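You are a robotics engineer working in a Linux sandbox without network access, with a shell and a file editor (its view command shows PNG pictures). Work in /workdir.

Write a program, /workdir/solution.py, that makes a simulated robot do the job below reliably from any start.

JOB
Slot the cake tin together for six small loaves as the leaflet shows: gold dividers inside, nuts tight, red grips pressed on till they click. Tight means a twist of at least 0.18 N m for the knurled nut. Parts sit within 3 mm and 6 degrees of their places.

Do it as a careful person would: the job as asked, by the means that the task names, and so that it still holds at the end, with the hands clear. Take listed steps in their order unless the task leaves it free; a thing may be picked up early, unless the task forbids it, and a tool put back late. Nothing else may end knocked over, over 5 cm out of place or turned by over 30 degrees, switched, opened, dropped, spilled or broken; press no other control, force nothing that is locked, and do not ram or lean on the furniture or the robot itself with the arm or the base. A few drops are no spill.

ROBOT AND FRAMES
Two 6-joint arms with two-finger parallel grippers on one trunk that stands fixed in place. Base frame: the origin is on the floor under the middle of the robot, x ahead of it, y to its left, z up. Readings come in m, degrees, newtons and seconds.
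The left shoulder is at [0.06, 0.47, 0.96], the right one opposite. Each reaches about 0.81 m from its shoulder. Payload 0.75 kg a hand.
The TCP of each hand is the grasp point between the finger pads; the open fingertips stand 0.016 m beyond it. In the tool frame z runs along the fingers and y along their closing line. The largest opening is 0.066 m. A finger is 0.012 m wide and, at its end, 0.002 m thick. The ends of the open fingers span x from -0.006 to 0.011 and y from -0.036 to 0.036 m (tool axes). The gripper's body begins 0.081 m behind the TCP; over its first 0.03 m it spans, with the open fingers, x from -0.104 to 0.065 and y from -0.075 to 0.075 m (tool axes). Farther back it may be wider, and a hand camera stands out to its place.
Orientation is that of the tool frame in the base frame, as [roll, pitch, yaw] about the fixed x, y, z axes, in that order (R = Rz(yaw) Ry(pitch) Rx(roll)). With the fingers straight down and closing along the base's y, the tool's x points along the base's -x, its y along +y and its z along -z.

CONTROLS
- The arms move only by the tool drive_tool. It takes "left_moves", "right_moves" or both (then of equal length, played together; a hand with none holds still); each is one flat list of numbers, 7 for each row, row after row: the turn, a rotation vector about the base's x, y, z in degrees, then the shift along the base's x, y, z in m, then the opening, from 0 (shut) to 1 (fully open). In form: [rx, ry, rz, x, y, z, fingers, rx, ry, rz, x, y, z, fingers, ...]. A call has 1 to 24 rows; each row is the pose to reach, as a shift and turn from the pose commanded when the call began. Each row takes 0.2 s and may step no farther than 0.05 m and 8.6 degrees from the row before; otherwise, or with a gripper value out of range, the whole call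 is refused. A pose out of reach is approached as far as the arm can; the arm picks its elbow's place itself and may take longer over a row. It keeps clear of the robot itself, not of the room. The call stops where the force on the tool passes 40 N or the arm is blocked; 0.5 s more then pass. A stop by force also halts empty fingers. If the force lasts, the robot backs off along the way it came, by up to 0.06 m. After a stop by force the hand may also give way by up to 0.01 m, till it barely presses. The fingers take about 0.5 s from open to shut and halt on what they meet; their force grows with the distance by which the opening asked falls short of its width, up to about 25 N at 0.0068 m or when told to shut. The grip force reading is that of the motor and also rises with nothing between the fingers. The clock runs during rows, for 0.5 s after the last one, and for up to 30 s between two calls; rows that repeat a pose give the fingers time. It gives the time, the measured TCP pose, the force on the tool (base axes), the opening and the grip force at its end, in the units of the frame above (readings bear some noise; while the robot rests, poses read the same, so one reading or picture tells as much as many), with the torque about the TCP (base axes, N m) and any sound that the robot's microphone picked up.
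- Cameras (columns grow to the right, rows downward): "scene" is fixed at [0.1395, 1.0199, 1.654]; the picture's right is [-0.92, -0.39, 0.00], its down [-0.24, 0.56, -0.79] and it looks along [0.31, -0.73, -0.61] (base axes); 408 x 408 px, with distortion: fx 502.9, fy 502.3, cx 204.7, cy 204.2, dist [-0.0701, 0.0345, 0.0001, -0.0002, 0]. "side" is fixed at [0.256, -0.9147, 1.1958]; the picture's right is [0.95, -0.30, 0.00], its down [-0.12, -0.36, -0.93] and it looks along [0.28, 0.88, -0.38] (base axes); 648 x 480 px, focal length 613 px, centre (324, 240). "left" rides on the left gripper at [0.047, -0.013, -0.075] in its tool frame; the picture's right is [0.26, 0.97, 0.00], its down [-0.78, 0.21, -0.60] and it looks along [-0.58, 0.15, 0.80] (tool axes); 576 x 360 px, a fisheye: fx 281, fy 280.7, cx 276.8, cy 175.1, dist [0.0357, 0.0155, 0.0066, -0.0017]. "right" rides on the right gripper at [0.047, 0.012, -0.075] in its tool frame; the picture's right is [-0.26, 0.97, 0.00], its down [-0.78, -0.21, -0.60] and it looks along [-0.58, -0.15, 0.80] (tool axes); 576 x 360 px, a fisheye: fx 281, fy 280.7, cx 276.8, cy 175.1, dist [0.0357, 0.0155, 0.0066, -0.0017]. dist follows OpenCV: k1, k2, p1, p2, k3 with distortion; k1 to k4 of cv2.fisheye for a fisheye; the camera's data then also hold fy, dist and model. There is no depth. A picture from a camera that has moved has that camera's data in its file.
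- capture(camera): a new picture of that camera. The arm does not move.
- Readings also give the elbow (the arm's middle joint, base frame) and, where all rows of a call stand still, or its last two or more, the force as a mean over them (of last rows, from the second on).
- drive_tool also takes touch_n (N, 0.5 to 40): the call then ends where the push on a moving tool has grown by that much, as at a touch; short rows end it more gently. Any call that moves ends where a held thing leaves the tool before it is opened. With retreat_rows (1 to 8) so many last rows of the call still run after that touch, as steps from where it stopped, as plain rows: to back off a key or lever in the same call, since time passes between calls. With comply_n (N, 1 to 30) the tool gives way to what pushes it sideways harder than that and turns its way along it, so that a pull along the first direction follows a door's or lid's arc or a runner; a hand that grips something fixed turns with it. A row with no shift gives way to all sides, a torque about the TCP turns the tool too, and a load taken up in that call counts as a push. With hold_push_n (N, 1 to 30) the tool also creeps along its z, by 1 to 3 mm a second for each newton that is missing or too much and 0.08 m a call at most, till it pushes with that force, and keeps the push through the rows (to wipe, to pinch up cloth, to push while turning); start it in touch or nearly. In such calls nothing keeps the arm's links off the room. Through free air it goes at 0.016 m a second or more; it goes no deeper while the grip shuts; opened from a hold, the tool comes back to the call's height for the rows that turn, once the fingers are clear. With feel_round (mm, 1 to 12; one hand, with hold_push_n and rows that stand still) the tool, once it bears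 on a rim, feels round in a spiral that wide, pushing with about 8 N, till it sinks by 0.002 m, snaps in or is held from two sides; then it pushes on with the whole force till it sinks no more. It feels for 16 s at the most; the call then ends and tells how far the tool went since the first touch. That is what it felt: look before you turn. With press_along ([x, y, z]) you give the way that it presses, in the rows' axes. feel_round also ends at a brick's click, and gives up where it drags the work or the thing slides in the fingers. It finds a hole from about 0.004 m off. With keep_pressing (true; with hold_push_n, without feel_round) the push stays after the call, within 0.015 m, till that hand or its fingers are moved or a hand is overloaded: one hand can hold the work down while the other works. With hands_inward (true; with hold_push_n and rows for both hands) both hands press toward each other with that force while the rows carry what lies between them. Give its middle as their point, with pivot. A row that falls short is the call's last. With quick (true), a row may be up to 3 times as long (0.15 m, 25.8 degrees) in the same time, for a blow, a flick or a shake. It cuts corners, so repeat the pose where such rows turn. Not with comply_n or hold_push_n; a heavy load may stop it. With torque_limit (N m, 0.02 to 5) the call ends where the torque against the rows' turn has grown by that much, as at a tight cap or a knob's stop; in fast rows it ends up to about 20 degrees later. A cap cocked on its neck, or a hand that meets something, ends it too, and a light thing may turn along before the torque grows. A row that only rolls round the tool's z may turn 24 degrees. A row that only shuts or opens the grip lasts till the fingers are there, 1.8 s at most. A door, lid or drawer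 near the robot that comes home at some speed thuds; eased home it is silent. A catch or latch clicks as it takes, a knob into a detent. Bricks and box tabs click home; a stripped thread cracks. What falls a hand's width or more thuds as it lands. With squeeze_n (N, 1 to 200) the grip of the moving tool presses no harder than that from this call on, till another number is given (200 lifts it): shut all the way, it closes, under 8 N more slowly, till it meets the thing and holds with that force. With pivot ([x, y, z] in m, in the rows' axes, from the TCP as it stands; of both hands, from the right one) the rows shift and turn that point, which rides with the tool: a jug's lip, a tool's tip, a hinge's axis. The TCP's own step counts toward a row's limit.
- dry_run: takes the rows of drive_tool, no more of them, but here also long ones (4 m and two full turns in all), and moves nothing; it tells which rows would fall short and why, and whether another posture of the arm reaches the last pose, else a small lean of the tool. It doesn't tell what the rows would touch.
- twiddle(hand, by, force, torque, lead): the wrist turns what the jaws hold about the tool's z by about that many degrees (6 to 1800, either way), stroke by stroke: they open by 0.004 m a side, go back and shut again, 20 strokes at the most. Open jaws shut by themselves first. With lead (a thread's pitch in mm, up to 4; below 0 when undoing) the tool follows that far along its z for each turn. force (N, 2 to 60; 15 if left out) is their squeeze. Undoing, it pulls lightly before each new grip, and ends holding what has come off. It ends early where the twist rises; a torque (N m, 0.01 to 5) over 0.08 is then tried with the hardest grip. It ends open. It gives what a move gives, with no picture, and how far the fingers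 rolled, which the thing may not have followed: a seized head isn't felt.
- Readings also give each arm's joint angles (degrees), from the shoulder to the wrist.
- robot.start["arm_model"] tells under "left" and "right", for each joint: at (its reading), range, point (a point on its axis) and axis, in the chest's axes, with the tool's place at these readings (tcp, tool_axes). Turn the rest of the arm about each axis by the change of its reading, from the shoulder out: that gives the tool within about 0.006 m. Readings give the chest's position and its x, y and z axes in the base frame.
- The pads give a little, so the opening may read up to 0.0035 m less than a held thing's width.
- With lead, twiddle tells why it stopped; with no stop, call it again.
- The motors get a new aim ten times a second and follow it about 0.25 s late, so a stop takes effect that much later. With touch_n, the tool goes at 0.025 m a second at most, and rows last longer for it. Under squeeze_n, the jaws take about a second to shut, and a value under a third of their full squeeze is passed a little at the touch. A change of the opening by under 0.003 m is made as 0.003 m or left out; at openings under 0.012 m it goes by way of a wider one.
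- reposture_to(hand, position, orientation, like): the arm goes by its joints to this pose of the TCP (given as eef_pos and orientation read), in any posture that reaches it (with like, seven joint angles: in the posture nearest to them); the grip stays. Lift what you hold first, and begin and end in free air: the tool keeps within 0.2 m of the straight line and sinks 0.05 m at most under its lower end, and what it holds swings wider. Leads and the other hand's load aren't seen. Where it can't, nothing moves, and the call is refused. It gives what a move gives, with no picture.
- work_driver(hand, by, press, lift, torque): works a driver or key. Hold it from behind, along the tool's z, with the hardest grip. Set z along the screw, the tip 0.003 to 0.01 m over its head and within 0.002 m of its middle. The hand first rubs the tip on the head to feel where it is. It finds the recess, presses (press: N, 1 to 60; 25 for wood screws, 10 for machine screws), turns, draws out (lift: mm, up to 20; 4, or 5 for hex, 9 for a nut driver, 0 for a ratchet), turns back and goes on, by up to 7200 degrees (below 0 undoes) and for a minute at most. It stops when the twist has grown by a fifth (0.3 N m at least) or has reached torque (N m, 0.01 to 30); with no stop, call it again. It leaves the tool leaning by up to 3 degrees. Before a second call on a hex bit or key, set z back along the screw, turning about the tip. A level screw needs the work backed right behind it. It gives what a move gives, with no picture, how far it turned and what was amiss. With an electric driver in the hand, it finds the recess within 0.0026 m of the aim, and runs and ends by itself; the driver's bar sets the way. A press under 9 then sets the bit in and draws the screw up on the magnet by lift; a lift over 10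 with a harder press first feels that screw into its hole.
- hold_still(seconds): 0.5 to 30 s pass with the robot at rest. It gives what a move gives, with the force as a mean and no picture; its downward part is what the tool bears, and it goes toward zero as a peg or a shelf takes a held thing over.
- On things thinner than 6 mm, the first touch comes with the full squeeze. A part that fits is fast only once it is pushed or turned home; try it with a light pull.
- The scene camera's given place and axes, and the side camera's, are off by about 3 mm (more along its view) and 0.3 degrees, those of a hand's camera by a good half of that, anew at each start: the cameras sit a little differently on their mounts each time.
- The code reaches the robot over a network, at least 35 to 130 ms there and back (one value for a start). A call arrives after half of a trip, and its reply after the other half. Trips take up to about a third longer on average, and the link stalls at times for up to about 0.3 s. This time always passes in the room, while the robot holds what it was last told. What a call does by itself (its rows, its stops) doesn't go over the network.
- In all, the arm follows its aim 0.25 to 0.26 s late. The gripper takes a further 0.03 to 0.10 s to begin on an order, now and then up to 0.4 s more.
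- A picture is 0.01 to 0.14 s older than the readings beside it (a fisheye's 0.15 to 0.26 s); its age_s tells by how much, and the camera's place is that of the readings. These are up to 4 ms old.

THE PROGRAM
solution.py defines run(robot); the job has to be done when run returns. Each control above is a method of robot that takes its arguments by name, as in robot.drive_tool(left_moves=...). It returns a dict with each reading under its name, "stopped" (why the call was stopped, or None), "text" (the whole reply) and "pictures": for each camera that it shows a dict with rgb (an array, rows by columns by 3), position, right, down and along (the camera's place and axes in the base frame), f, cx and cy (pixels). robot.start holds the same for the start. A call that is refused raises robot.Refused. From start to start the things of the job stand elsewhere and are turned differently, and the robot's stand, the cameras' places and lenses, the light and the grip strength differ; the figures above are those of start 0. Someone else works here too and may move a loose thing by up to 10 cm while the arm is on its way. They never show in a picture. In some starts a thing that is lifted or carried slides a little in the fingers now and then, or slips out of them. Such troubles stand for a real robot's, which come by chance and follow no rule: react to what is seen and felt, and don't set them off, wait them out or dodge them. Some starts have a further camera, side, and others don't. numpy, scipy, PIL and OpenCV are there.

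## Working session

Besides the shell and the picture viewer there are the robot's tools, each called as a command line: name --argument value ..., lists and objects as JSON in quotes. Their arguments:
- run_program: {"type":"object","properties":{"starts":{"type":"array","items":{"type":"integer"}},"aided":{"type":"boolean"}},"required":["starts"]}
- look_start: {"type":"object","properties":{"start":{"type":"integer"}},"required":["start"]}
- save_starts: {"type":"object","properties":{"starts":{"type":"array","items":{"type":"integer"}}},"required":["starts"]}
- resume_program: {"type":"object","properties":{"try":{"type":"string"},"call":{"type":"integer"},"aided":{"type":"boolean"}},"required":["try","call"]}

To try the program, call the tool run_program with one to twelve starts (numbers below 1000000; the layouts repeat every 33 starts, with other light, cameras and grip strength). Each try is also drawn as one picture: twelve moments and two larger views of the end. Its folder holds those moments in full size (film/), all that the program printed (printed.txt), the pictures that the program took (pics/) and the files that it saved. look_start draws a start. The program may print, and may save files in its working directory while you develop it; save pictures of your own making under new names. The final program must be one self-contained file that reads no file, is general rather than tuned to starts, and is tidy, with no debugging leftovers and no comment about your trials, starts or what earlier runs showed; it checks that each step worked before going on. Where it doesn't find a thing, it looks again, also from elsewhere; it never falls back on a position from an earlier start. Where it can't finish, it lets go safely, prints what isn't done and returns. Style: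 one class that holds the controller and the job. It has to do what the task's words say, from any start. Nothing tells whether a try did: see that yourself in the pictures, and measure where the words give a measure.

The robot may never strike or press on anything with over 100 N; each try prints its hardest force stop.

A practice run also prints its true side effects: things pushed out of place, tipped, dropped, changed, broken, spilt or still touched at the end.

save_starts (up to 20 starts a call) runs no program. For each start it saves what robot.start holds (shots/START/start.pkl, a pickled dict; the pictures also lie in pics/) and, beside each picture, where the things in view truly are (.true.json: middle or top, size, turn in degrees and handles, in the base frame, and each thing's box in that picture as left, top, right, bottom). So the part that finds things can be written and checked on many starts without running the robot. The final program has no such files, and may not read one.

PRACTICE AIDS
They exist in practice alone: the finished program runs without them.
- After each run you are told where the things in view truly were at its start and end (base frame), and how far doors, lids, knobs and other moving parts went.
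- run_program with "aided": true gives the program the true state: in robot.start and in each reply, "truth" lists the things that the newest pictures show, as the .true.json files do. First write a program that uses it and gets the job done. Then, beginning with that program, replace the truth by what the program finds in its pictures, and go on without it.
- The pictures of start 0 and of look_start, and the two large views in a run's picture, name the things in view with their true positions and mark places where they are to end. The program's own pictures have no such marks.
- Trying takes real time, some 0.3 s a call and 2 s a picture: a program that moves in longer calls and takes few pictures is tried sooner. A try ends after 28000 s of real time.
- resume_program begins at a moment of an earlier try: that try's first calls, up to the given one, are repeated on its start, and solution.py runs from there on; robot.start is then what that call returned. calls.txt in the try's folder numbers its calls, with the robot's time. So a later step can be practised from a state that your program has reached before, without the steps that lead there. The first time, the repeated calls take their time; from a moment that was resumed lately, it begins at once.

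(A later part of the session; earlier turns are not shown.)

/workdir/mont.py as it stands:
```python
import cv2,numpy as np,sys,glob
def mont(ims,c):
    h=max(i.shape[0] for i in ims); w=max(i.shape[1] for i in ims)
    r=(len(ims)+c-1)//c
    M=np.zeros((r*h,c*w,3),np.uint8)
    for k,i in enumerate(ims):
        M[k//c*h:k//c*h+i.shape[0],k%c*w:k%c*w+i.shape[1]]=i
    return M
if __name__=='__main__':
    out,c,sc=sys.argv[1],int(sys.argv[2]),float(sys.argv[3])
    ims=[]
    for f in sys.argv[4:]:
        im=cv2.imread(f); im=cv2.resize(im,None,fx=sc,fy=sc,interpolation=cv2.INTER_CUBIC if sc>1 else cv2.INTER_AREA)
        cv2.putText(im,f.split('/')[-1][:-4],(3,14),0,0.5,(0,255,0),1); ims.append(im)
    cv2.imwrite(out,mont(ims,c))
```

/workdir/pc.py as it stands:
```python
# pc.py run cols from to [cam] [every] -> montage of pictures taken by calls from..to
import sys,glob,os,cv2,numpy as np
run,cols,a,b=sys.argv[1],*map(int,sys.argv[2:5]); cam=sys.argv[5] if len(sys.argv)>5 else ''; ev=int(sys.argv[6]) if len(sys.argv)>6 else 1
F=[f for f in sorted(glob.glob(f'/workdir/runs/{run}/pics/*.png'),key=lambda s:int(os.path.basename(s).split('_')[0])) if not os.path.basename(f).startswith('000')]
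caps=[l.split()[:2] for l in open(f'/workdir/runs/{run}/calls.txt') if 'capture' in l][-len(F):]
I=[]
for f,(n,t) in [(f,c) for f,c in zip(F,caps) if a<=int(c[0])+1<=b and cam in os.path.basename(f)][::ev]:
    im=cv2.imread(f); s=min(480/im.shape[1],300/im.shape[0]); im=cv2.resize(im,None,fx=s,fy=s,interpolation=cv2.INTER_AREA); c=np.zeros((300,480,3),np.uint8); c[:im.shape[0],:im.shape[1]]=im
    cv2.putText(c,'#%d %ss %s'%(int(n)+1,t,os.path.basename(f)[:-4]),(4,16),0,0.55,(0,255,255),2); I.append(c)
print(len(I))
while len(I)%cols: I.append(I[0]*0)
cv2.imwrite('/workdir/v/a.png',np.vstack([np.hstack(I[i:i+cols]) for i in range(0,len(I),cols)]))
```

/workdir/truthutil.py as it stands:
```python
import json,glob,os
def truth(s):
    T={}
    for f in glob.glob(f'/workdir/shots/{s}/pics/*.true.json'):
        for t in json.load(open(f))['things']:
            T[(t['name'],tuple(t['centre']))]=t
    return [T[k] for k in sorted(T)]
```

View /workdir/v/a.png

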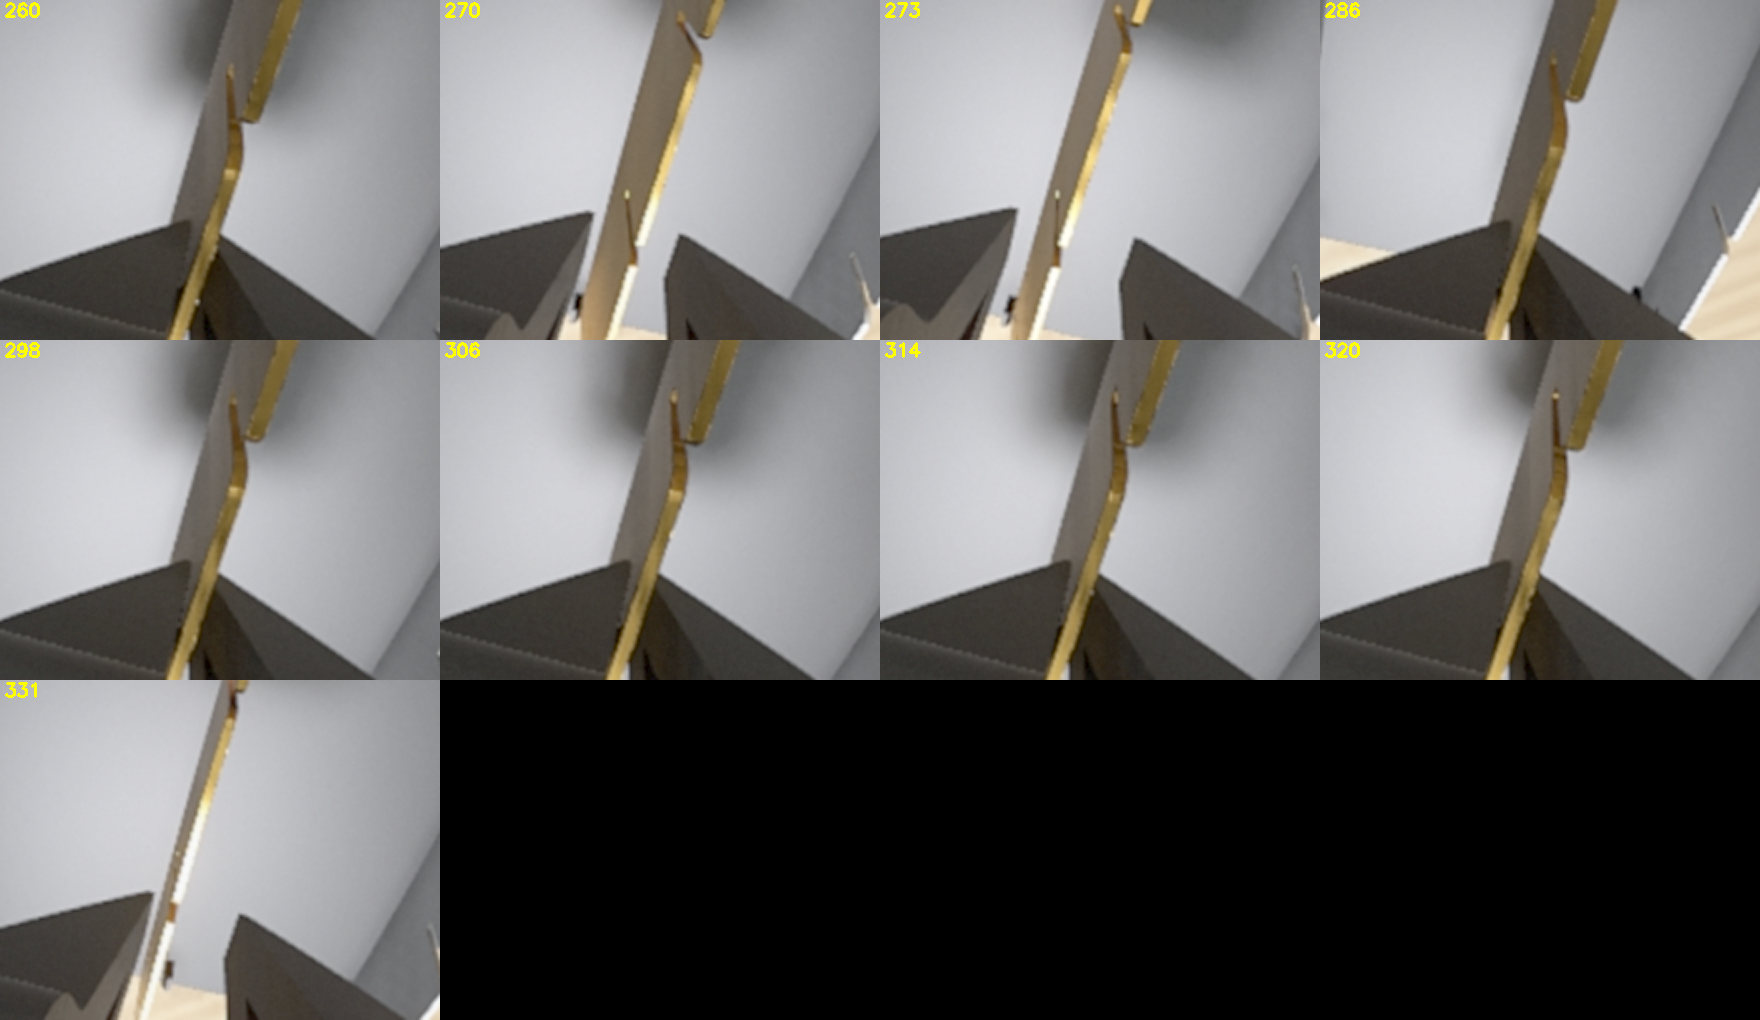

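```bash
cd /workdir; for r in runs/043_* runs/045_*; do echo -n "${r:5} "; sed -n '1,/checkpoint 6/p' $r/log.txt | grep -E "lowered|!!|checkpoint 4" | sed -E 's/.*in ([0-9]+) calls seat err ([0-9.]+) .* (t[0-9]+)/\1:\2:\3/; s/.*!!.*/!!/; s/==.*/|/; s/:t0//' | tr '\n' ' '; echo; done; sed -n '/checkpoint 2/,/checkpoint 4/p' runs/045_start52/log.txt | cut -c1-170; sed -n '/checkpoint 5/,$p' runs/045_start42/log.txt | cut -c1-170
```

```text
043_start1 16:1.7 19:4.4:t6 21:0.4 16:1.1 | 34:0.0 27:0.0 25:0.0 21:0.0 
043_start12 22:0.5 22:0.6 23:0.8 | 40:0.1 25:0.0 26:0.0 21:0.0 
043_start13 20:0.3 23:1.2 23:1.1 | 24:0.0 25:0.0 21:0.1 26:0.0 
043_start29 20:0.6 23:1.2 22:0.7 | 66:0.0 25:0.0 32:0.2 25:0.0 
043_start3 23:2.2:t4 20:0.3 23:4.6:t6 20:0.5 | 21:0.0 22:0.0 24:0.0 25:0.0 
043_start7 23:2.4:t6 19:1.3:t2 23:1.5 | 26:0.3 23:0.0 21:0.0 25:0.0 
045_start35 27:4.4:t6 20:2.7 20:2.7:t4 22:1.0 | 30:0.1 25:0.0 20:0.0 24:0.0 
045_start37 19:1.2 18:0.6 21:0.7 | 20:0.0 24:0.0 24:0.2 26:0.2 
045_start38 21:0.4:t2 22:2.3:t4 20:2.5:t6 | 51:0.0 28:0.0 23:0.0 30:0.0 
045_start41 18:0.4 24:0.8 20:0.3 | 27:0.3 26:0.0 24:0.0 26:0.1 
045_start42 23:0.6 16:0.9 23:0.5 | 25:0.0 22:0.0 21:0.0 23:0.0 
045_start49 21:0.8 20:1.2 19:4.2:t6 43:1.1 | !! | !! | !! | !! | !! | !! 
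045_start52 18:0.7 !! 21:1.1 22:1.1 | 26:0.0 25:0.0 19:0.0 27:0.0 
045_start55 20:2.1:t4 22:0.9 25:2.1 | 27:0.1 28:0.0 25:0.1 22:0.0 
045_start61 19:2.9:t2 19:1.5 23:0.9 20:1.1 | 25:0.0 25:0.0 22:0.2 22:0.0 
045_start64 22:0.8 20:2.0 22:1.4 | 36:0.0 27:0.0 21:0.0 27:0.0 
== checkpoint 2 call 93 t=146
 165s #107 slid small stand [-90.   0.  -0.] got [-84.9   1.5] 0.5 [0.7 3.  0. ] y-0.5 t0 gap 1.6
 206s #141 lowered left 0.9 in 18 calls seat err 0.7 [ 0.2  0.3 -0.4 -0.1  0.1  0.1] t0
 280s #209 !! RuntimeError side_walls:2573/place_walls:2189/place_wall:2173/lower_wall:2679/lower_wall:2155
Trouble: a wall doesn't go down into its place
 286s #215 recovered [-0.9  1.7 -0. ] y-0.6 t0
== checkpoint 2 call 216 t=288
 311s #241 lowered left 0.5 in 21 calls seat err 1.1 [ 1.  -0.1 -0.8 -0.4 -0.   0.1] t0
== checkpoint 3 call 242 t=313
 334s #259 slid small stand [51.   0.3  0. ] got [53.7 -4.6] -0.2 [2.  2.8 0. ] y-0.1 t0 gap 1.6
 376s #297 lowered left 0.3 in 22 calls seat err 1.1 [-1.1  0.2 -0.5  0.2  0.   0. ] t0
== checkpoint 4 call 298 t=381
== checkpoint 5 call 273 t=387
 426s #308 lowered left -0.6 in 21 calls seat err 0.0 [-0.3  0.9 -0.3 -0.1 -0.  -0.1] t0
 471s #344 lowered left -1.0 in 23 calls seat err 0.0 [ 0.1  0.3 -0.5 -0.  -0.1 -0.1] t0
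 473s #348  offset 0.6 grid [ 1.  -0.4  0.2] max 1.6
== checkpoint 6 call 349 t=476
 520s #385   lower left 2.9 [ 0.4 -1.1] Fz 13.4
 605s #423    6.2 5.0 4.1 3.1 2.7 -156:2/0 -72:4/5 10:5/4 94:5/4 162:5/2 | z 1.5 twist 0.01 walk [ 1.3 -0.3 -0. ] gap 23.9
 632s #439    -157:8/5 -73:6/9 -66:9/4 17:8/5 101:4/7 140:1/-9S 145:23/16 150:32/28 152:36/28 | z 0.6 twist 0.26 walk [-0.1 -1.2 -0.4] gap 24.1
 636s #444 nut True ['-', '-', '-', '51@821'] [-2.8  2.4  0. ] y0.3 t0 grid [ 0.4 -0.4  0.2] max 1.0
== checkpoint 6 call 445 t=638
   [stop] 664s row 23 (left hand): the held thing left the tool; the commanded 
 669s #468 turned [391.9 -47.5] 10 off [-41.6 -33. ] 47.7 [-2.7  2.5  0. ] y0.0 t0 ['-', '-', '-', '51@821']
 708s #500   lower left 2.3 [ 0.7 -0. ] Fz 14.9
 795s #537    6.2 5.0 4.2 3.2 2.3 -156:1/2 -72:2/3 11:5/7 94:9/7 162:4/-4 | z 0.5 twist 0.04 walk [ 1.5 -0.1 -0.7] gap 23.9
 823s #552    -157:9/0 -73:8/5 11:5/6 94:12/10 101:7/12 107:11/10 114:11/4 162:8/10 | z 0.0 twist 0.09 walk [-0.2 -0.1 -0.4] gap 24.1
 835s #561    -157:9/5 -144:3/-18S -140:39/31 -138:45/38 | z 0.0 twist 0.30 walk [-0.1  0.1 -0. ] gap 23.9
 839s #566 nut True ['46@821', '-', '-', '51@821'] [-3.5  2.8  0. ] y-0.0 t0 grid [1.2 0.5 0.2] max 1.8
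== checkpoint 6 call 567 t=841
   [stop] 864s row 17 (right hand): the arm was blocked; the commanded pose is 
 898s #608 turned [391.9 -46.2] -81 off [11.9  3.6] 0.7 [-3.2  2.4 -0. ] y-0.3 t0 ['46@821', '-', '-', '51@821']
 951s #647   lower left 2.9 [-0.  -0.2] Fz 9.9
1009s #683  close False [('l', '43.6', array([ 4.3, -1.7, 13.3]))]
1019s #692  close False [('l', '43.6', array([-0.4, -5.3, 19.7]))]
1033s #706  close False [('l', '43.6', array([ 2.4, -3. ,  9. ]))]
1035s #708 !! RuntimeError nuts:2596/fit_all:2593/fit_nut_on:2740/fit_nut_on:2378/screw_down:2354/regrip:2321
Trouble: can't get hold of a nut on its stud
1052s #718  shows nut True [-3.3  2.8  0.6] y5.7 t0
1052s #718 recovered [-2.8  2.5 -0. ] y-0.3 t0
== checkpoint 6 call 719 t=1053
1092s #751   lower left 2.9 [1.  0.1] Fz 15.2
1189s #795    6.2 5.4 4.8 6.2 5.6 4.7 3.8 3.0 2.2 -156:7/3 -73:9/4 10:11/6 94:15/4 162:12/4 | z 0.3 twist 0.03 walk [-0.6 -0.6 -1.4] gap 24.1
1205s #807    -157:9/3 -139:1/-4S -134:21/20 -131:24/23 -128:27/27 -126:35/30 | z 0.4 twist 0.26 walk [ 0.4  1.1 -0.1] gap 23.9
1208s #812 nut True ['48@821', '175@825', '43@821', '52@821'] [-3.5  2.2 -0. ] y0.4 t0 grid [ 1.1 -0.7  0.2] max 2.1
== checkpoint 6 call 813 t=1210
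1238s #834 turned [391.9 -14.2] -86 off [ 4.2 -2.6] 0.2 [-2.9  2.2 -0. ] y-0.4 t0 ['47@821', '174@825', '43@821', '51@821']
   look 876 l 0.30 n292 strain 1.6 87 8 9 48 - 33 - 18 17 3 - - 20 -
1315s #879 calibrate left [-0.9 -0.3  0.1  3.1  1.1 -1.9] [-0.9 -0.3  0.2  3.4  1.  -2. ]
1342s #890    4.0 3.2 2.5 -157:8/5 -73:8/3 | z 1.5 twist 0.02 walk [-5.6 -3.4 -0.7] gap 25.4
1365s #911    -156:5/6 -133:5/-17S -128:25/23 -125:26/26 -123:28/28 | z 1.4 twist 0.25 walk [-1.   0.3  0.6] gap 23.9
1368s #916 nut True ['47@821', '107@821', '43@821', '51@821'] [-2.6  1.7  0. ] y-0.4 t0 grid [ 1.6 -0.1  0.2] max 2.3
== checkpoint 6 call 917 t=1370
== checkpoint 7 call 917 t=1370
1398s #930  held [-2.8  1.6 -0.1] y0.1 t0 | plate [-2.3  1.1  0. ] y-0.5 t0 | pad [ 1.  -0.7 -0.6 -0.1 -0.6 -0.1]
1405s #938  held [-2.4  2.6  0.7] y0.8 t1 | plate [-2.3  1.   0. ] y-0.5 t0 | pad [ 1.5 -0.9 -1.4 -0.2  0.  -0.6]
1412s #943   lower left 1.7 [ 0.1 -0.7] Fz 11.5
   [sound] 1416s #947 snap
1417s #948  press True steps 4 sank 1.0 lean 9
1420s #952 grip grid [ 1.7 -0.1  0.2] max 2.1
== checkpoint 7 call 953 t=1422
1452s #976 turned [391.9 -15.2] -81 off [ 2.6 -7.5] 2.4 [-2.5  2.3 -0. ] y-0.2 t0 ['48@821', '107@821', '43@821', '52@821']
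1452s #976 move grip [390.4 428.9 748.2] [-3.6  0.9  0.2] y0.5 t90
1483s #989   lower left -0.4 [-0.3 -0.5] Fz 7.5
1489s #994  moved True [(array([412. , 189.3, 759.3]), '[-3.   2.3  0.3] y-0.4 t0')]
1512s #1003  close False [('l', '0.0', array([-0.3,  0.2, -0.3]))]
1522s #1009   look_again grip [411.2 189.3 759.4] lean 32 calls 4 None | old [-51.8 -60.7   0.4] y-6.9 t0
1552s #1023  held [-3.1  2.   0.3] y-0.3 t0 | plate [-2.3  2.5 -0. ] y-0.2 t0 | pad [-1.1 -0.5  0.6  0.1  0.5  0.2]
1558s #1031  held [-2.7  2.2 -0. ] y-0.2 t1 | plate [-2.3  2.5 -0. ] y-0.2 t0 | pad [-0.9 -0.4  0.3  0.   0.4  0.4]
1565s #1037   lower left 1.2 [-0.1 -1.6] Fz 4.1
   [sound] 1570s #1042 snap
1571s #1043  press True steps 5 sank 0.9 lean 33
1573s #1047 grip grid [ 1.7 -0.4  0.2] max 2.4
== checkpoint 7 call 1048 t=1575
== checkpoint 8 call 1048 t=1575
1581s #1051 stand [ 5.6 31.8] [-4.2  4.4  0. ] y-0.3 t0
1586s #1054 stand [  0.9 -28.5] [-3.8  1.2  0. ] y-89.9 t0
== checkpoint 9 call 1055 t=1588
END wall 1.6 2.0 2.4 1.3 1.4 1.7 2.0 | nut 0.5 1.4 0.7 0.7 | grip 1.8 2.6 | tilt 1 | s 32 | l 29 ["1035:can't get hold of a nut on its stu"]
end calls 1059 t 1589.5
```

```bash
cd /workdir; sed -n '/^def edge_points/,$p' p2_vis.py | head -5; grep -n "^def " p2_vis.py; sed -n '/^def fit(/,$p' p2_vis.py
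```

```text
4:def camera_pose(shot):
9:def project(shot, points):
30:def rays(shot, pixels):
42:def pick_up(image, pixels, outside=0):
49:def in_picture(shot, pixels, border=3):
54:def make_view(shot, node, blocked=None, solids=()):
71:def make_node(frame, parent=None, shape=None, name=""):
75:def hang(node, parent):
81:def without(nodes, *unwanted):
85:def solids_of(bodies):
89:def world(node):
93:def hangs_on(node, other):
97:def make_shape(lines, boxes=(), rods=()):
111:def line(a, b, half, normal=(0, 0, 0), trust=1.0, warmth=0, strip=(0, 0, 0), spacing=4 * MM):
118:def ring(centre, radius, half, count, trust=1.0):
125:def sheet_rim(low, high, thin, sides=None, **options):
140:def box_edges(low, high, **options):
154:def hidden(eye, points, solids, slack=1.2 * MM):
168:def outline(shape, eye):
186:def edge_samples(view, bodies, solids):
225:def edge_profiles(view, samples, shifts):
250:def measure(views, bodies, solids, free, scale, reach):
281:def match(seen, step, tolerance):
289:def settle(seen, state, step, tolerances):
300:def search(seen, state, count):
326:def fit(views, bodies, nodes, scale, others=(), draws=2500, rounds=2):
def fit(views, bodies, nodes, scale, others=(), draws=2500, rounds=2):
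    """Moves the nodes till the bodies' edges lie on those in the pictures; `others` only hide.

    `scale` holds the nodes' standard deviations in their own frames, or a square root of their covariance.
    Returns the share of edges found for each body, the move in units of `scale` and its information.
    """
    if np.ndim(scale) == 1:
        scale = np.diag(scale)[:, scale > 0]
    starts = [node.local.copy() for node in nodes]

    def look(state, reach):
        for node, start, step in zip(nodes, starts, (scale @ state).reshape(-1, 6)):
            node.local = start @ nudge(step)
        return measure(views, bodies, solids_of([*bodies, *others]), nodes, scale, reach)

    state = np.zeros(scale.shape[1])
    seen = look(state, 5)
    if seen is not None and draws:
        reach = np.clip(3 * np.percentile(length(seen.moves), 75), 5, 45) // 1
        seen = look(state, reach) if reach > 5 else seen
        steps, width = search(seen, state, draws)
        tried = [settle(seen, state, step, np.geomspace(max(width, 2.0), 1.0, 6)) for step in [0 * state] + steps]
        tried.sort(key=lambda result: -result[1])
        rivals = [tried[0][0]]
        for step, merit, _ in tried[1:]:
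            fresh = all(np.sqrt(np.mean((seen.moves @ (step - other)) ** 2)) > 1 for other in rivals)
            if fresh and merit > 0.75 * tried[0][1] and len(rivals) < 3:
                rivals.append(step)
    else:
        rivals = [state]
    results = []
    for state in rivals:
        for tolerances in [(2.5, 2, 1.5, 1.2, 1)] * (rounds - 1) + [(1.2, 1, 0.8, 0.8)]:
            seen = look(state, 5)
            if seen is None:
                break
            step, merit, information = settle(seen, state, 0 * state, tolerances)
            state = state + step
        else:
            results.append((merit, state, step, information, seen))
    if not results:
        look(0 * state, 1)
        return Record(merit=0.0, count=np.zeros(len(bodies)), share=np.zeros(len(bodies)), total=0.0, strain=0.0,
                      by_view=np.zeros(len(views)), state=0 * state, information=np.eye(len(state)), seen=None)
    merit, state, step, information, seen = max(results, key=lambda result: result[0])
    for node, start, change in zip(nodes, starts, (scale @ state).reshape(-1, 6)):
        node.local = start @ nudge(change)
    offset, quality = match(seen, step, 1.0)
    expected = seen.trust * seen.open[:, len(seen.shifts) // 2]
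    count = np.bincount(seen.body, expected, len(bodies))
    found = np.bincount(seen.body, expected * quality, len(bodies))
    seen.offset, seen.quality = offset, quality
    by_view = np.bincount(seen.view, expected * quality, len(views)) / (np.bincount(seen.view, expected, len(views)) + 1e-6)
    return Record(merit=merit, count=count, share=found / (count + 1e-6), total=found.sum() / (count.sum() + 1e-6),
                  by_view=by_view, strain=length(state), state=state, information=information, seen=seen)
```

```bash
cd /workdir; for s in 35 37; do echo "--- $s"; sed -n '/checkpoint 6/,$p' runs/045_start$s/log.txt | grep -vE "twist|checkpoint" | cut -c1-150 | head -48; done; grep -h "lower left" runs/04[35]*/log.txt | awk '{print $5}' | sort -n | awk '$1>1.9' | tr '\n' ' '
```

```text
--- 35
 559s #456   lower left 7.8 [ 2.2 -1.5] Fz 13.9
 565s #464   lower left 8.2 [ 2.6 -0.6] Fz 12.3
 570s #471   lower left 8.7 [ 0.8 -0.4] Fz 7.2
 576s #479   lower left 8.5 [0.8 0.3] Fz 12.1
 582s #487   lower left 8.8 [3.4 1.9] Fz 14.6
 590s #496   lower left 8.4 [ 1.1 -0.9] Fz 12.4
 596s #504   lower left 8.9 [1.5 0.6] Fz 19.2
 602s #512   lower left 8.9 [0.9 0.3] Fz 19.3
 602s #512 !! RuntimeError nuts:2596/fit_all:2593/fit_nut_on:2740/fit_nut_on:2372
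Trouble: a nut doesn't go on to its stud
 618s #521   lower left 1.8 [ 0.6 -1.1] Fz 13.2
 627s #528 recovered [ 3.3 -0.6 -0. ] y0.3 t0
 669s #565   lower left 6.7 [ 0.2 -1.2] Fz 11.8
 675s #573   lower left 8.1 [ 0. -1.] Fz 12.7
 681s #580   lower left 3.3 [-0.2 -1.2] Fz 8.2
 811s #656 nut True ['-', '-', '-', '31@821'] [ 2.2 -1.  -0. ] y0.1 t0 grid [0.3 0.7 0.2] max 1.3
 836s #675 turned [422.5  -0.1] 76 off [ 5.1 -1.7] 1.4 [ 1.6 -0.9 -0. ] y-0.5 t0 ['-', '-', '-', '30@821']
 883s #713   lower left 2.8 [0.4 0.1] Fz 12.3
1004s #781 nut True ['266@821', '-', '-', '31@821'] [ 2.2 -0.8 -0. ] y-0.2 t0 grid [0.2 0.6 0.2] max 1.0
1036s #806 turned [422.5  13.8] -12 off [12.3  0. ] 3.9 [ 1.8 -1.2 -0. ] y-0.3 t0 ['266@821', '-', '-', '30@821']
1078s #840   lower left 3.5 [ 0.3 -0.1] Fz 16.8
1197s #902 nut True ['267@821', '346@821', '-', '28@821'] [ 1.3 -1.1 -0. ] y0.3 t0 grid [0.4 0.2 0.2] max 1.1
1240s #927 turned [447.5  19.6] -98 off [4.2 2.1] 1.3 [ 1.7 -0.3 -0. ] y-0.3 t0 ['266@821', '345@821', '-', '26@821']
1296s #969   lower left 7.7 [ 1.7 -1.8] Fz 12.0
1303s #978   lower left 3.0 [ 0.3 -0.1] Fz 14.5
1429s #1043 nut True ['266@821', '345@821', '119@821', '26@821'] [ 2.1 -0.2 -0. ] y-0.6 t0 grid [-0.5  0.4  0.2] max 0.9
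1431s #1044 move grip [408.7 252.4 755.8] [-2.3  0.4 -0.2] y0.3 t90
1444s #1048   look_again grip [408.9 252.7 755.8] lean -36 calls 4 [ 3.  -0.7 -0.1] y0.3 t90 | old [-2.1  0.7 -0.2] y0.3 t90
1474s #1062   lower left -1.2 [-0.6  0.9] Fz 4.2
1478s #1067  moved True [(array([432.5, 293.7, 755.6]), '[ 1.5 -0.3 -0.4] y-0.1 t90')]
1478s #1067 move grip [432.5 293.7 755.6] [ 1.5 -0.3 -0.4] y-0.1 t90
1514s #1082   lower left -0.5 [-0.4  0.1] Fz 4.6
1520s #1087  moved True [(array([431.1, 235.6, 759.3]), '[ 2.1 -0.4  0.3] y-0.3 t0')]
1550s #1104  held [ 1.4 -0.9 -1.3] y0.3 t0 | plate [ 1.9 -0.3 -0. ] y-0.6 t0 | pad [-0.2 -0.4  0.4 -0.1 -1.3 -0. ]
1554s #1109  held [ 2.1 -0.4 -1.5] y-0.6 t1 | plate [ 1.9 -0.3 -0. ] y-0.6 t0 | pad [-0.1 -0.4  0.2 -0.2 -1.  -0. ]
1563s #1118   lower left 0.4 [0.3 0.2] Fz 4.5
   [sound] 1566s #1121 snap
1567s #1122  press True steps 3 sank 1.1 lean 1
1569s #1126 grip grid [-0.5  0.4  0.2] max 0.9
1600s #1148 turned [422.5  16.6] -77 off [ 5.3 -8.2] 0.3 [ 1.8 -0.6 -0. ] y-0.3 t0 ['266@821', '345@821', '117@821', '26@821']
1600s #1148 move grip [455.8 412.5 755.8] [ 2.8  1.5 -0.2] y-0.3 t90
1628s #1160   lower left -0.9 [ 0.8 -0.1] Fz 2.6
1634s #1165  moved True [(array([433.9, 233.1, 759.2]), '[ 1.9 -0.9  0.2] y-0.5 t0')]
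1666s #1181  held [ 1.1 -1.1 -0.1] y-0.2 t1 | plate [ 2.2 -0.7 -0. ] y-0.3 t0 | pad [-0.4 -0.6 -0.1 -0.2  0.8 -0.1]
1672s #1189  held [ 2.2 -0.5 -0.6] y-0.4 t1 | plate [ 2.3 -0.5 -0. ] y-0.4 t0 | pad [-0.4 -0.4 -0.2 -0.1  0.5  0.2]
1679s #1196   lower left 1.2 [ 0.6 -0.2] Fz 11.4
   [sound] 1684s #1201 snap
1684s #1202  press True steps 5 sank 1.1 lean 34
--- 37
 434s #335  close False [('l', '0.0', array([-0.9, -0.6, -0.5]))]
 440s #341   look_again nut [336.1 304.5 755. ] lean -0 calls 4 None | old [-27.9 -24.5   0. ] y89.0 t0
 482s #376   lower left 6.2 [ 0.5 -1.7] Fz 15.6
 489s #385   lower left 2.9 [0.3 0. ] Fz 16.0
 618s #456 nut True ['187@821', '-', '-', '-'] [ 2.9 -1.2  0. ] y-0.2 t0 grid [-0.9 -0.4  0.2] max 1.8
 666s #496   lower left 7.3 [ 1.2 -1.5] Fz 12.4
 674s #505   lower left 6.4 [ 0.3 -1.1] Fz 13.1
 681s #514   lower left 7.3 [ 1.3 -1.1] Fz 13.6
 687s #521   lower left 8.1 [ 1.  -1.6] Fz 14.5
 694s #530   lower left 7.3 [ 1.6 -0.7] Fz 15.7
 702s #539   lower left 7.1 [ 1.1 -1.9] Fz 15.4
 709s #548   lower left 7.0 [ 2.  -0.8] Fz 16.4
 717s #557   lower left 7.9 [ 1.3 -1.9] Fz 16.4
 717s #557 !! RuntimeError nuts:2596/fit_all:2593/fit_nut_on:2740/fit_nut_on:2372
Trouble: a nut doesn't go on to its stud
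 733s #566   lower left 0.4 [-0.6  1.2] Fz 18.0
 742s #573 recovered [ 2.  -1.4  0. ] y0.4 t0
 785s #609   lower left 8.6 [ 1.8 -2.3] Fz 12.4
 791s #616   lower left 7.7 [ 2.  -0.2] Fz 14.4
 795s #621   lower left 7.8 [ 2.  -1.5] Fz 17.4
 800s #628   lower left 8.1 [ 2.  -1.5] Fz 15.8
 808s #637   lower left 7.8 [ 1.  -0.9] Fz 17.0
 815s #646   lower left 7.4 [ 1.7 -0.3] Fz 15.1
 822s #655   lower left 7.6 [ 2.2 -0.9] Fz 15.8
 827s #660   lower left 7.5 [ 1.4 -2.6] Fz 13.1
 827s #660 !! RuntimeError nuts:2596/fit_all:2593/fit_nut_on:2740/fit_nut_on:2372
Trouble: a nut doesn't go on to its stud
 843s #669   lower left 0.8 [-0.8  0.3] Fz 14.8
 853s #676 recovered [ 1.9 -1.4  0. ] y-0.3 t0
 898s #717   lower left 7.7 [ 1.1 -1.8] Fz 13.7
 906s #726   lower left 7.7 [ 2.7 -1.2] Fz 14.9
 913s #735   lower left 6.6 [0.2 0.7] Fz 17.8
 921s #745   lower left 1.8 [-0.5 -0.5] Fz 17.2
   [stop] 1024s row 11 (left hand): the held thing left the tool; the commanded 
1061s #820 nut True ['188@821', '-', '-', '209@821'] [ 1.5 -1.4  0. ] y0.4 t0 grid [0.6 0.3 0.2] max 1.1
1111s #845 turned [385.   17.2] -16 off [9.5 4.1] 2.8 [ 1.5 -2.7  0. ] y0.3 t0 ['191@821', '-', '-', '209@821']
1164s #886   lower left 3.7 [ 0.5 -0.1] Fz 14.2
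1283s #950 nut True ['191@821', '66@821', '-', '212@821'] [ 1.7 -1.9  0. ] y0.3 t0 grid [0.4 0.2 0.2] max 1.3
1284s #951 move nut [279.4 469.9 752.1] [ 2.4 -0.1  0.1] y-33.0 t26
1320s #971   lower left -1.4 [0.2 0.5] Fz 4.5
1325s #976  moved True [(array([344.5, 341.1, 755. ]), '[ 1.5 -1.9 -0. ] y90.0 t0')]
1374s #1018   lower left 7.5 [-0.7 -1.1] Fz 10.1
1382s #1027   lower left 3.7 [0.6 0.8] Fz 12.9
1490s #1083 nut True ['190@821', '66@821', '153@821', '212@821'] [ 1.6 -2.8  0. ] y-0.2 t0 grid [ 0.2 -0.4  0.2] max 1.5
1492s #1084 move grip [422.2 390.8 756. ] [ 1.2 -3.2  0. ] y-0.4 t90
1528s #1099   lower left -0.4 [-0.6 -0.7] Fz 4.2
1533s #1104  moved True [(array([389.1, 343.6, 759.4]), '[ 1.1 -3.4  0.4] y-0.0 t0')]
1533s #1104 move grip [389.1 343.6 759.4] [ 1.1 -3.4  0.4] y-0.0 t0
2.0 2.0 2.3 2.3 2.4 2.5 2.5 2.6 2.7 2.7 2.7 2.8 2.8 2.8 2.8 2.8 2.8 2.8 2.8 2.9 2.9 2.9 2.9 2.9 2.9 2.9 2.9 2.9 3.0 3.0 3.0 3.0 3.1 3.1 3.1 3.1 3.2 3.2 3.2 3.2 3.3 3.3 3.3 3.3 3.4 3.4 3.5 3.6 3.6 3.6 3.7 3.7 3.7 3.8 3.8 4.1 4.1 4.8 5.1 6.2 6.4 6.4 6.5 6.5 6.6 6.6 6.6 6.7 6.7 6.9 6.9 7.0 7.1 7.1 7.3 7.3 7.3 7.3 7.4 7.4 7.4 7.5 7.5 7.5 7.6 7.6 7.7 7.7 7.7 7.7 7.8 7.8 7.8 7.9 7.9 8.1 8.1 8.1 8.2 8.4 8.5 8.6 8.7 8.8 8.9 8.9 9.3 
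```

```bash
cd /workdir; python pc.py 045_start37 3 480 535 left 1; sed -n '/^def draw/,$p' dev.py
```

```text
7
def draw(view,bodies,others=(),res=None,vi=0,sc=2,crop=None,gamma=0.8):
    im=(255*(view.shot['rgb'][...,::-1]/255.)**gamma).astype(np.uint8)
    im=cv2.resize(im,None,fx=sc,fy=sc,interpolation=cv2.INTER_CUBIC)
    S=edge_samples(view,bodies,[(world(b),b.shape.boxes) for b in list(bodies)+list(others)])
    def P(p): return tuple(int(round(v*16)) for v in ((p+0.5)*sc-0.5))
    if len(S.at):
      fr=pick_up(view.free,S.at[None])[0]
      for a,n,w,f in zip(S.at,S.normal,S.width,fr):
        if f<0.99: continue
        for s in (-.5,.5): cv2.circle(im,P(a+s*w*n),10,(0,255,0),-1,cv2.LINE_AA,4)
    if res is not None and res.seen is not None:
        m=(res.seen.view==vi)&(res.seen.quality<0.2)&res.seen.open[:,len(res.seen.shifts)//2]
        for a in res.seen.at[m]: cv2.circle(im,P(a),14,(255,0,255),-1,cv2.LINE_AA,4)
    if crop: im=im[int(crop[1]*sc):int(crop[3]*sc),int(crop[0]*sc):int(crop[2]*sc)]
    return im
def scene_from_truth(T):
    g=lambda n:[t for t in T if t['name']==n]
    p=g('tin floor plate')[0]; plate=make_node(flat(*p['centre'][:2],TABLE,p['yaw']*DEG),shape=PLATE,name='plate')
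    m=g('middle divider')[0]; F=flat(*m['centre'][:2],TABLE,m['yaw']*DEG)@flat(0,-0.075,0)
    small=make_node(F,shape=SMALL_STAND,name='small')
    cw=g('cross divider')+g('end wall'); c=np.mean([t['centre'] for t in cw],0)
    large=make_node(flat(c[0],c[1],TABLE,cw[0]['yaw']*DEG),shape=LARGE_STAND,name='large')
    walls=[make_node(flat(0,y,BOARD_THICK),small,LONG_WALL) for y in SMALL_ROWS]+[make_node(flat(0,y,BOARD_THICK),large,CROSS_WALL) for y in LARGE_ROWS]
    return plate,small,large,walls
def start(s): return pickle.load(open(f'/workdir/shots/{s}/start.pkl','rb'))
def read_pose(d,c): return pose(d[c+'_eef_pos'],rpy_axes(d[c+'_orientation']))
def given_mount(d,c): return inverse(read_pose(d,c))@camera_pose(d['pictures'][c])
def rectify(shot,cam,F,u,v,w,ur,vr,res=10,gamma=0.6,grid=5):
    """plane in frame F through point w, axes u, v (mm ranges)"""
    us=np.arange(ur[0],ur[1],1/res); vs=np.arange(vr[1],vr[0],-1/res)
    P=(us[None,:,None]*u+vs[:,None,None]*v+np.array(w))*MM
    px=project(shot,apply(inverse(cam)@F,P)).astype(np.float32)
    im=cv2.remap(shot['rgb'][...,::-1].copy(),px[...,0],px[...,1],cv2.INTER_CUBIC)
    im=(255*(im/255.)**gamma).astype(np.uint8)
    for a in range(int(np.ceil(ur[0]/grid))*grid,int(ur[1]),grid):
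        if a%(2*grid)==0: cv2.putText(im,str(a),(int((a-ur[0])*res)-8,12),0,0.4,(0,255,255),1)
        for b in range(int(np.ceil(vr[0]/grid))*grid,int(vr[1]),grid): cv2.circle(im,(int((a-ur[0])*res),int((vr[1]-b)*res)),1,(0,255,0),-1)
    for b in range(int(np.ceil(vr[0]/grid))*grid,int(vr[1]),grid):
        if b%(2*grid)==0: cv2.putText(im,str(b),(0,int((vr[1]-b)*res)+4),0,0.4,(0,255,255),1)
    return im
```

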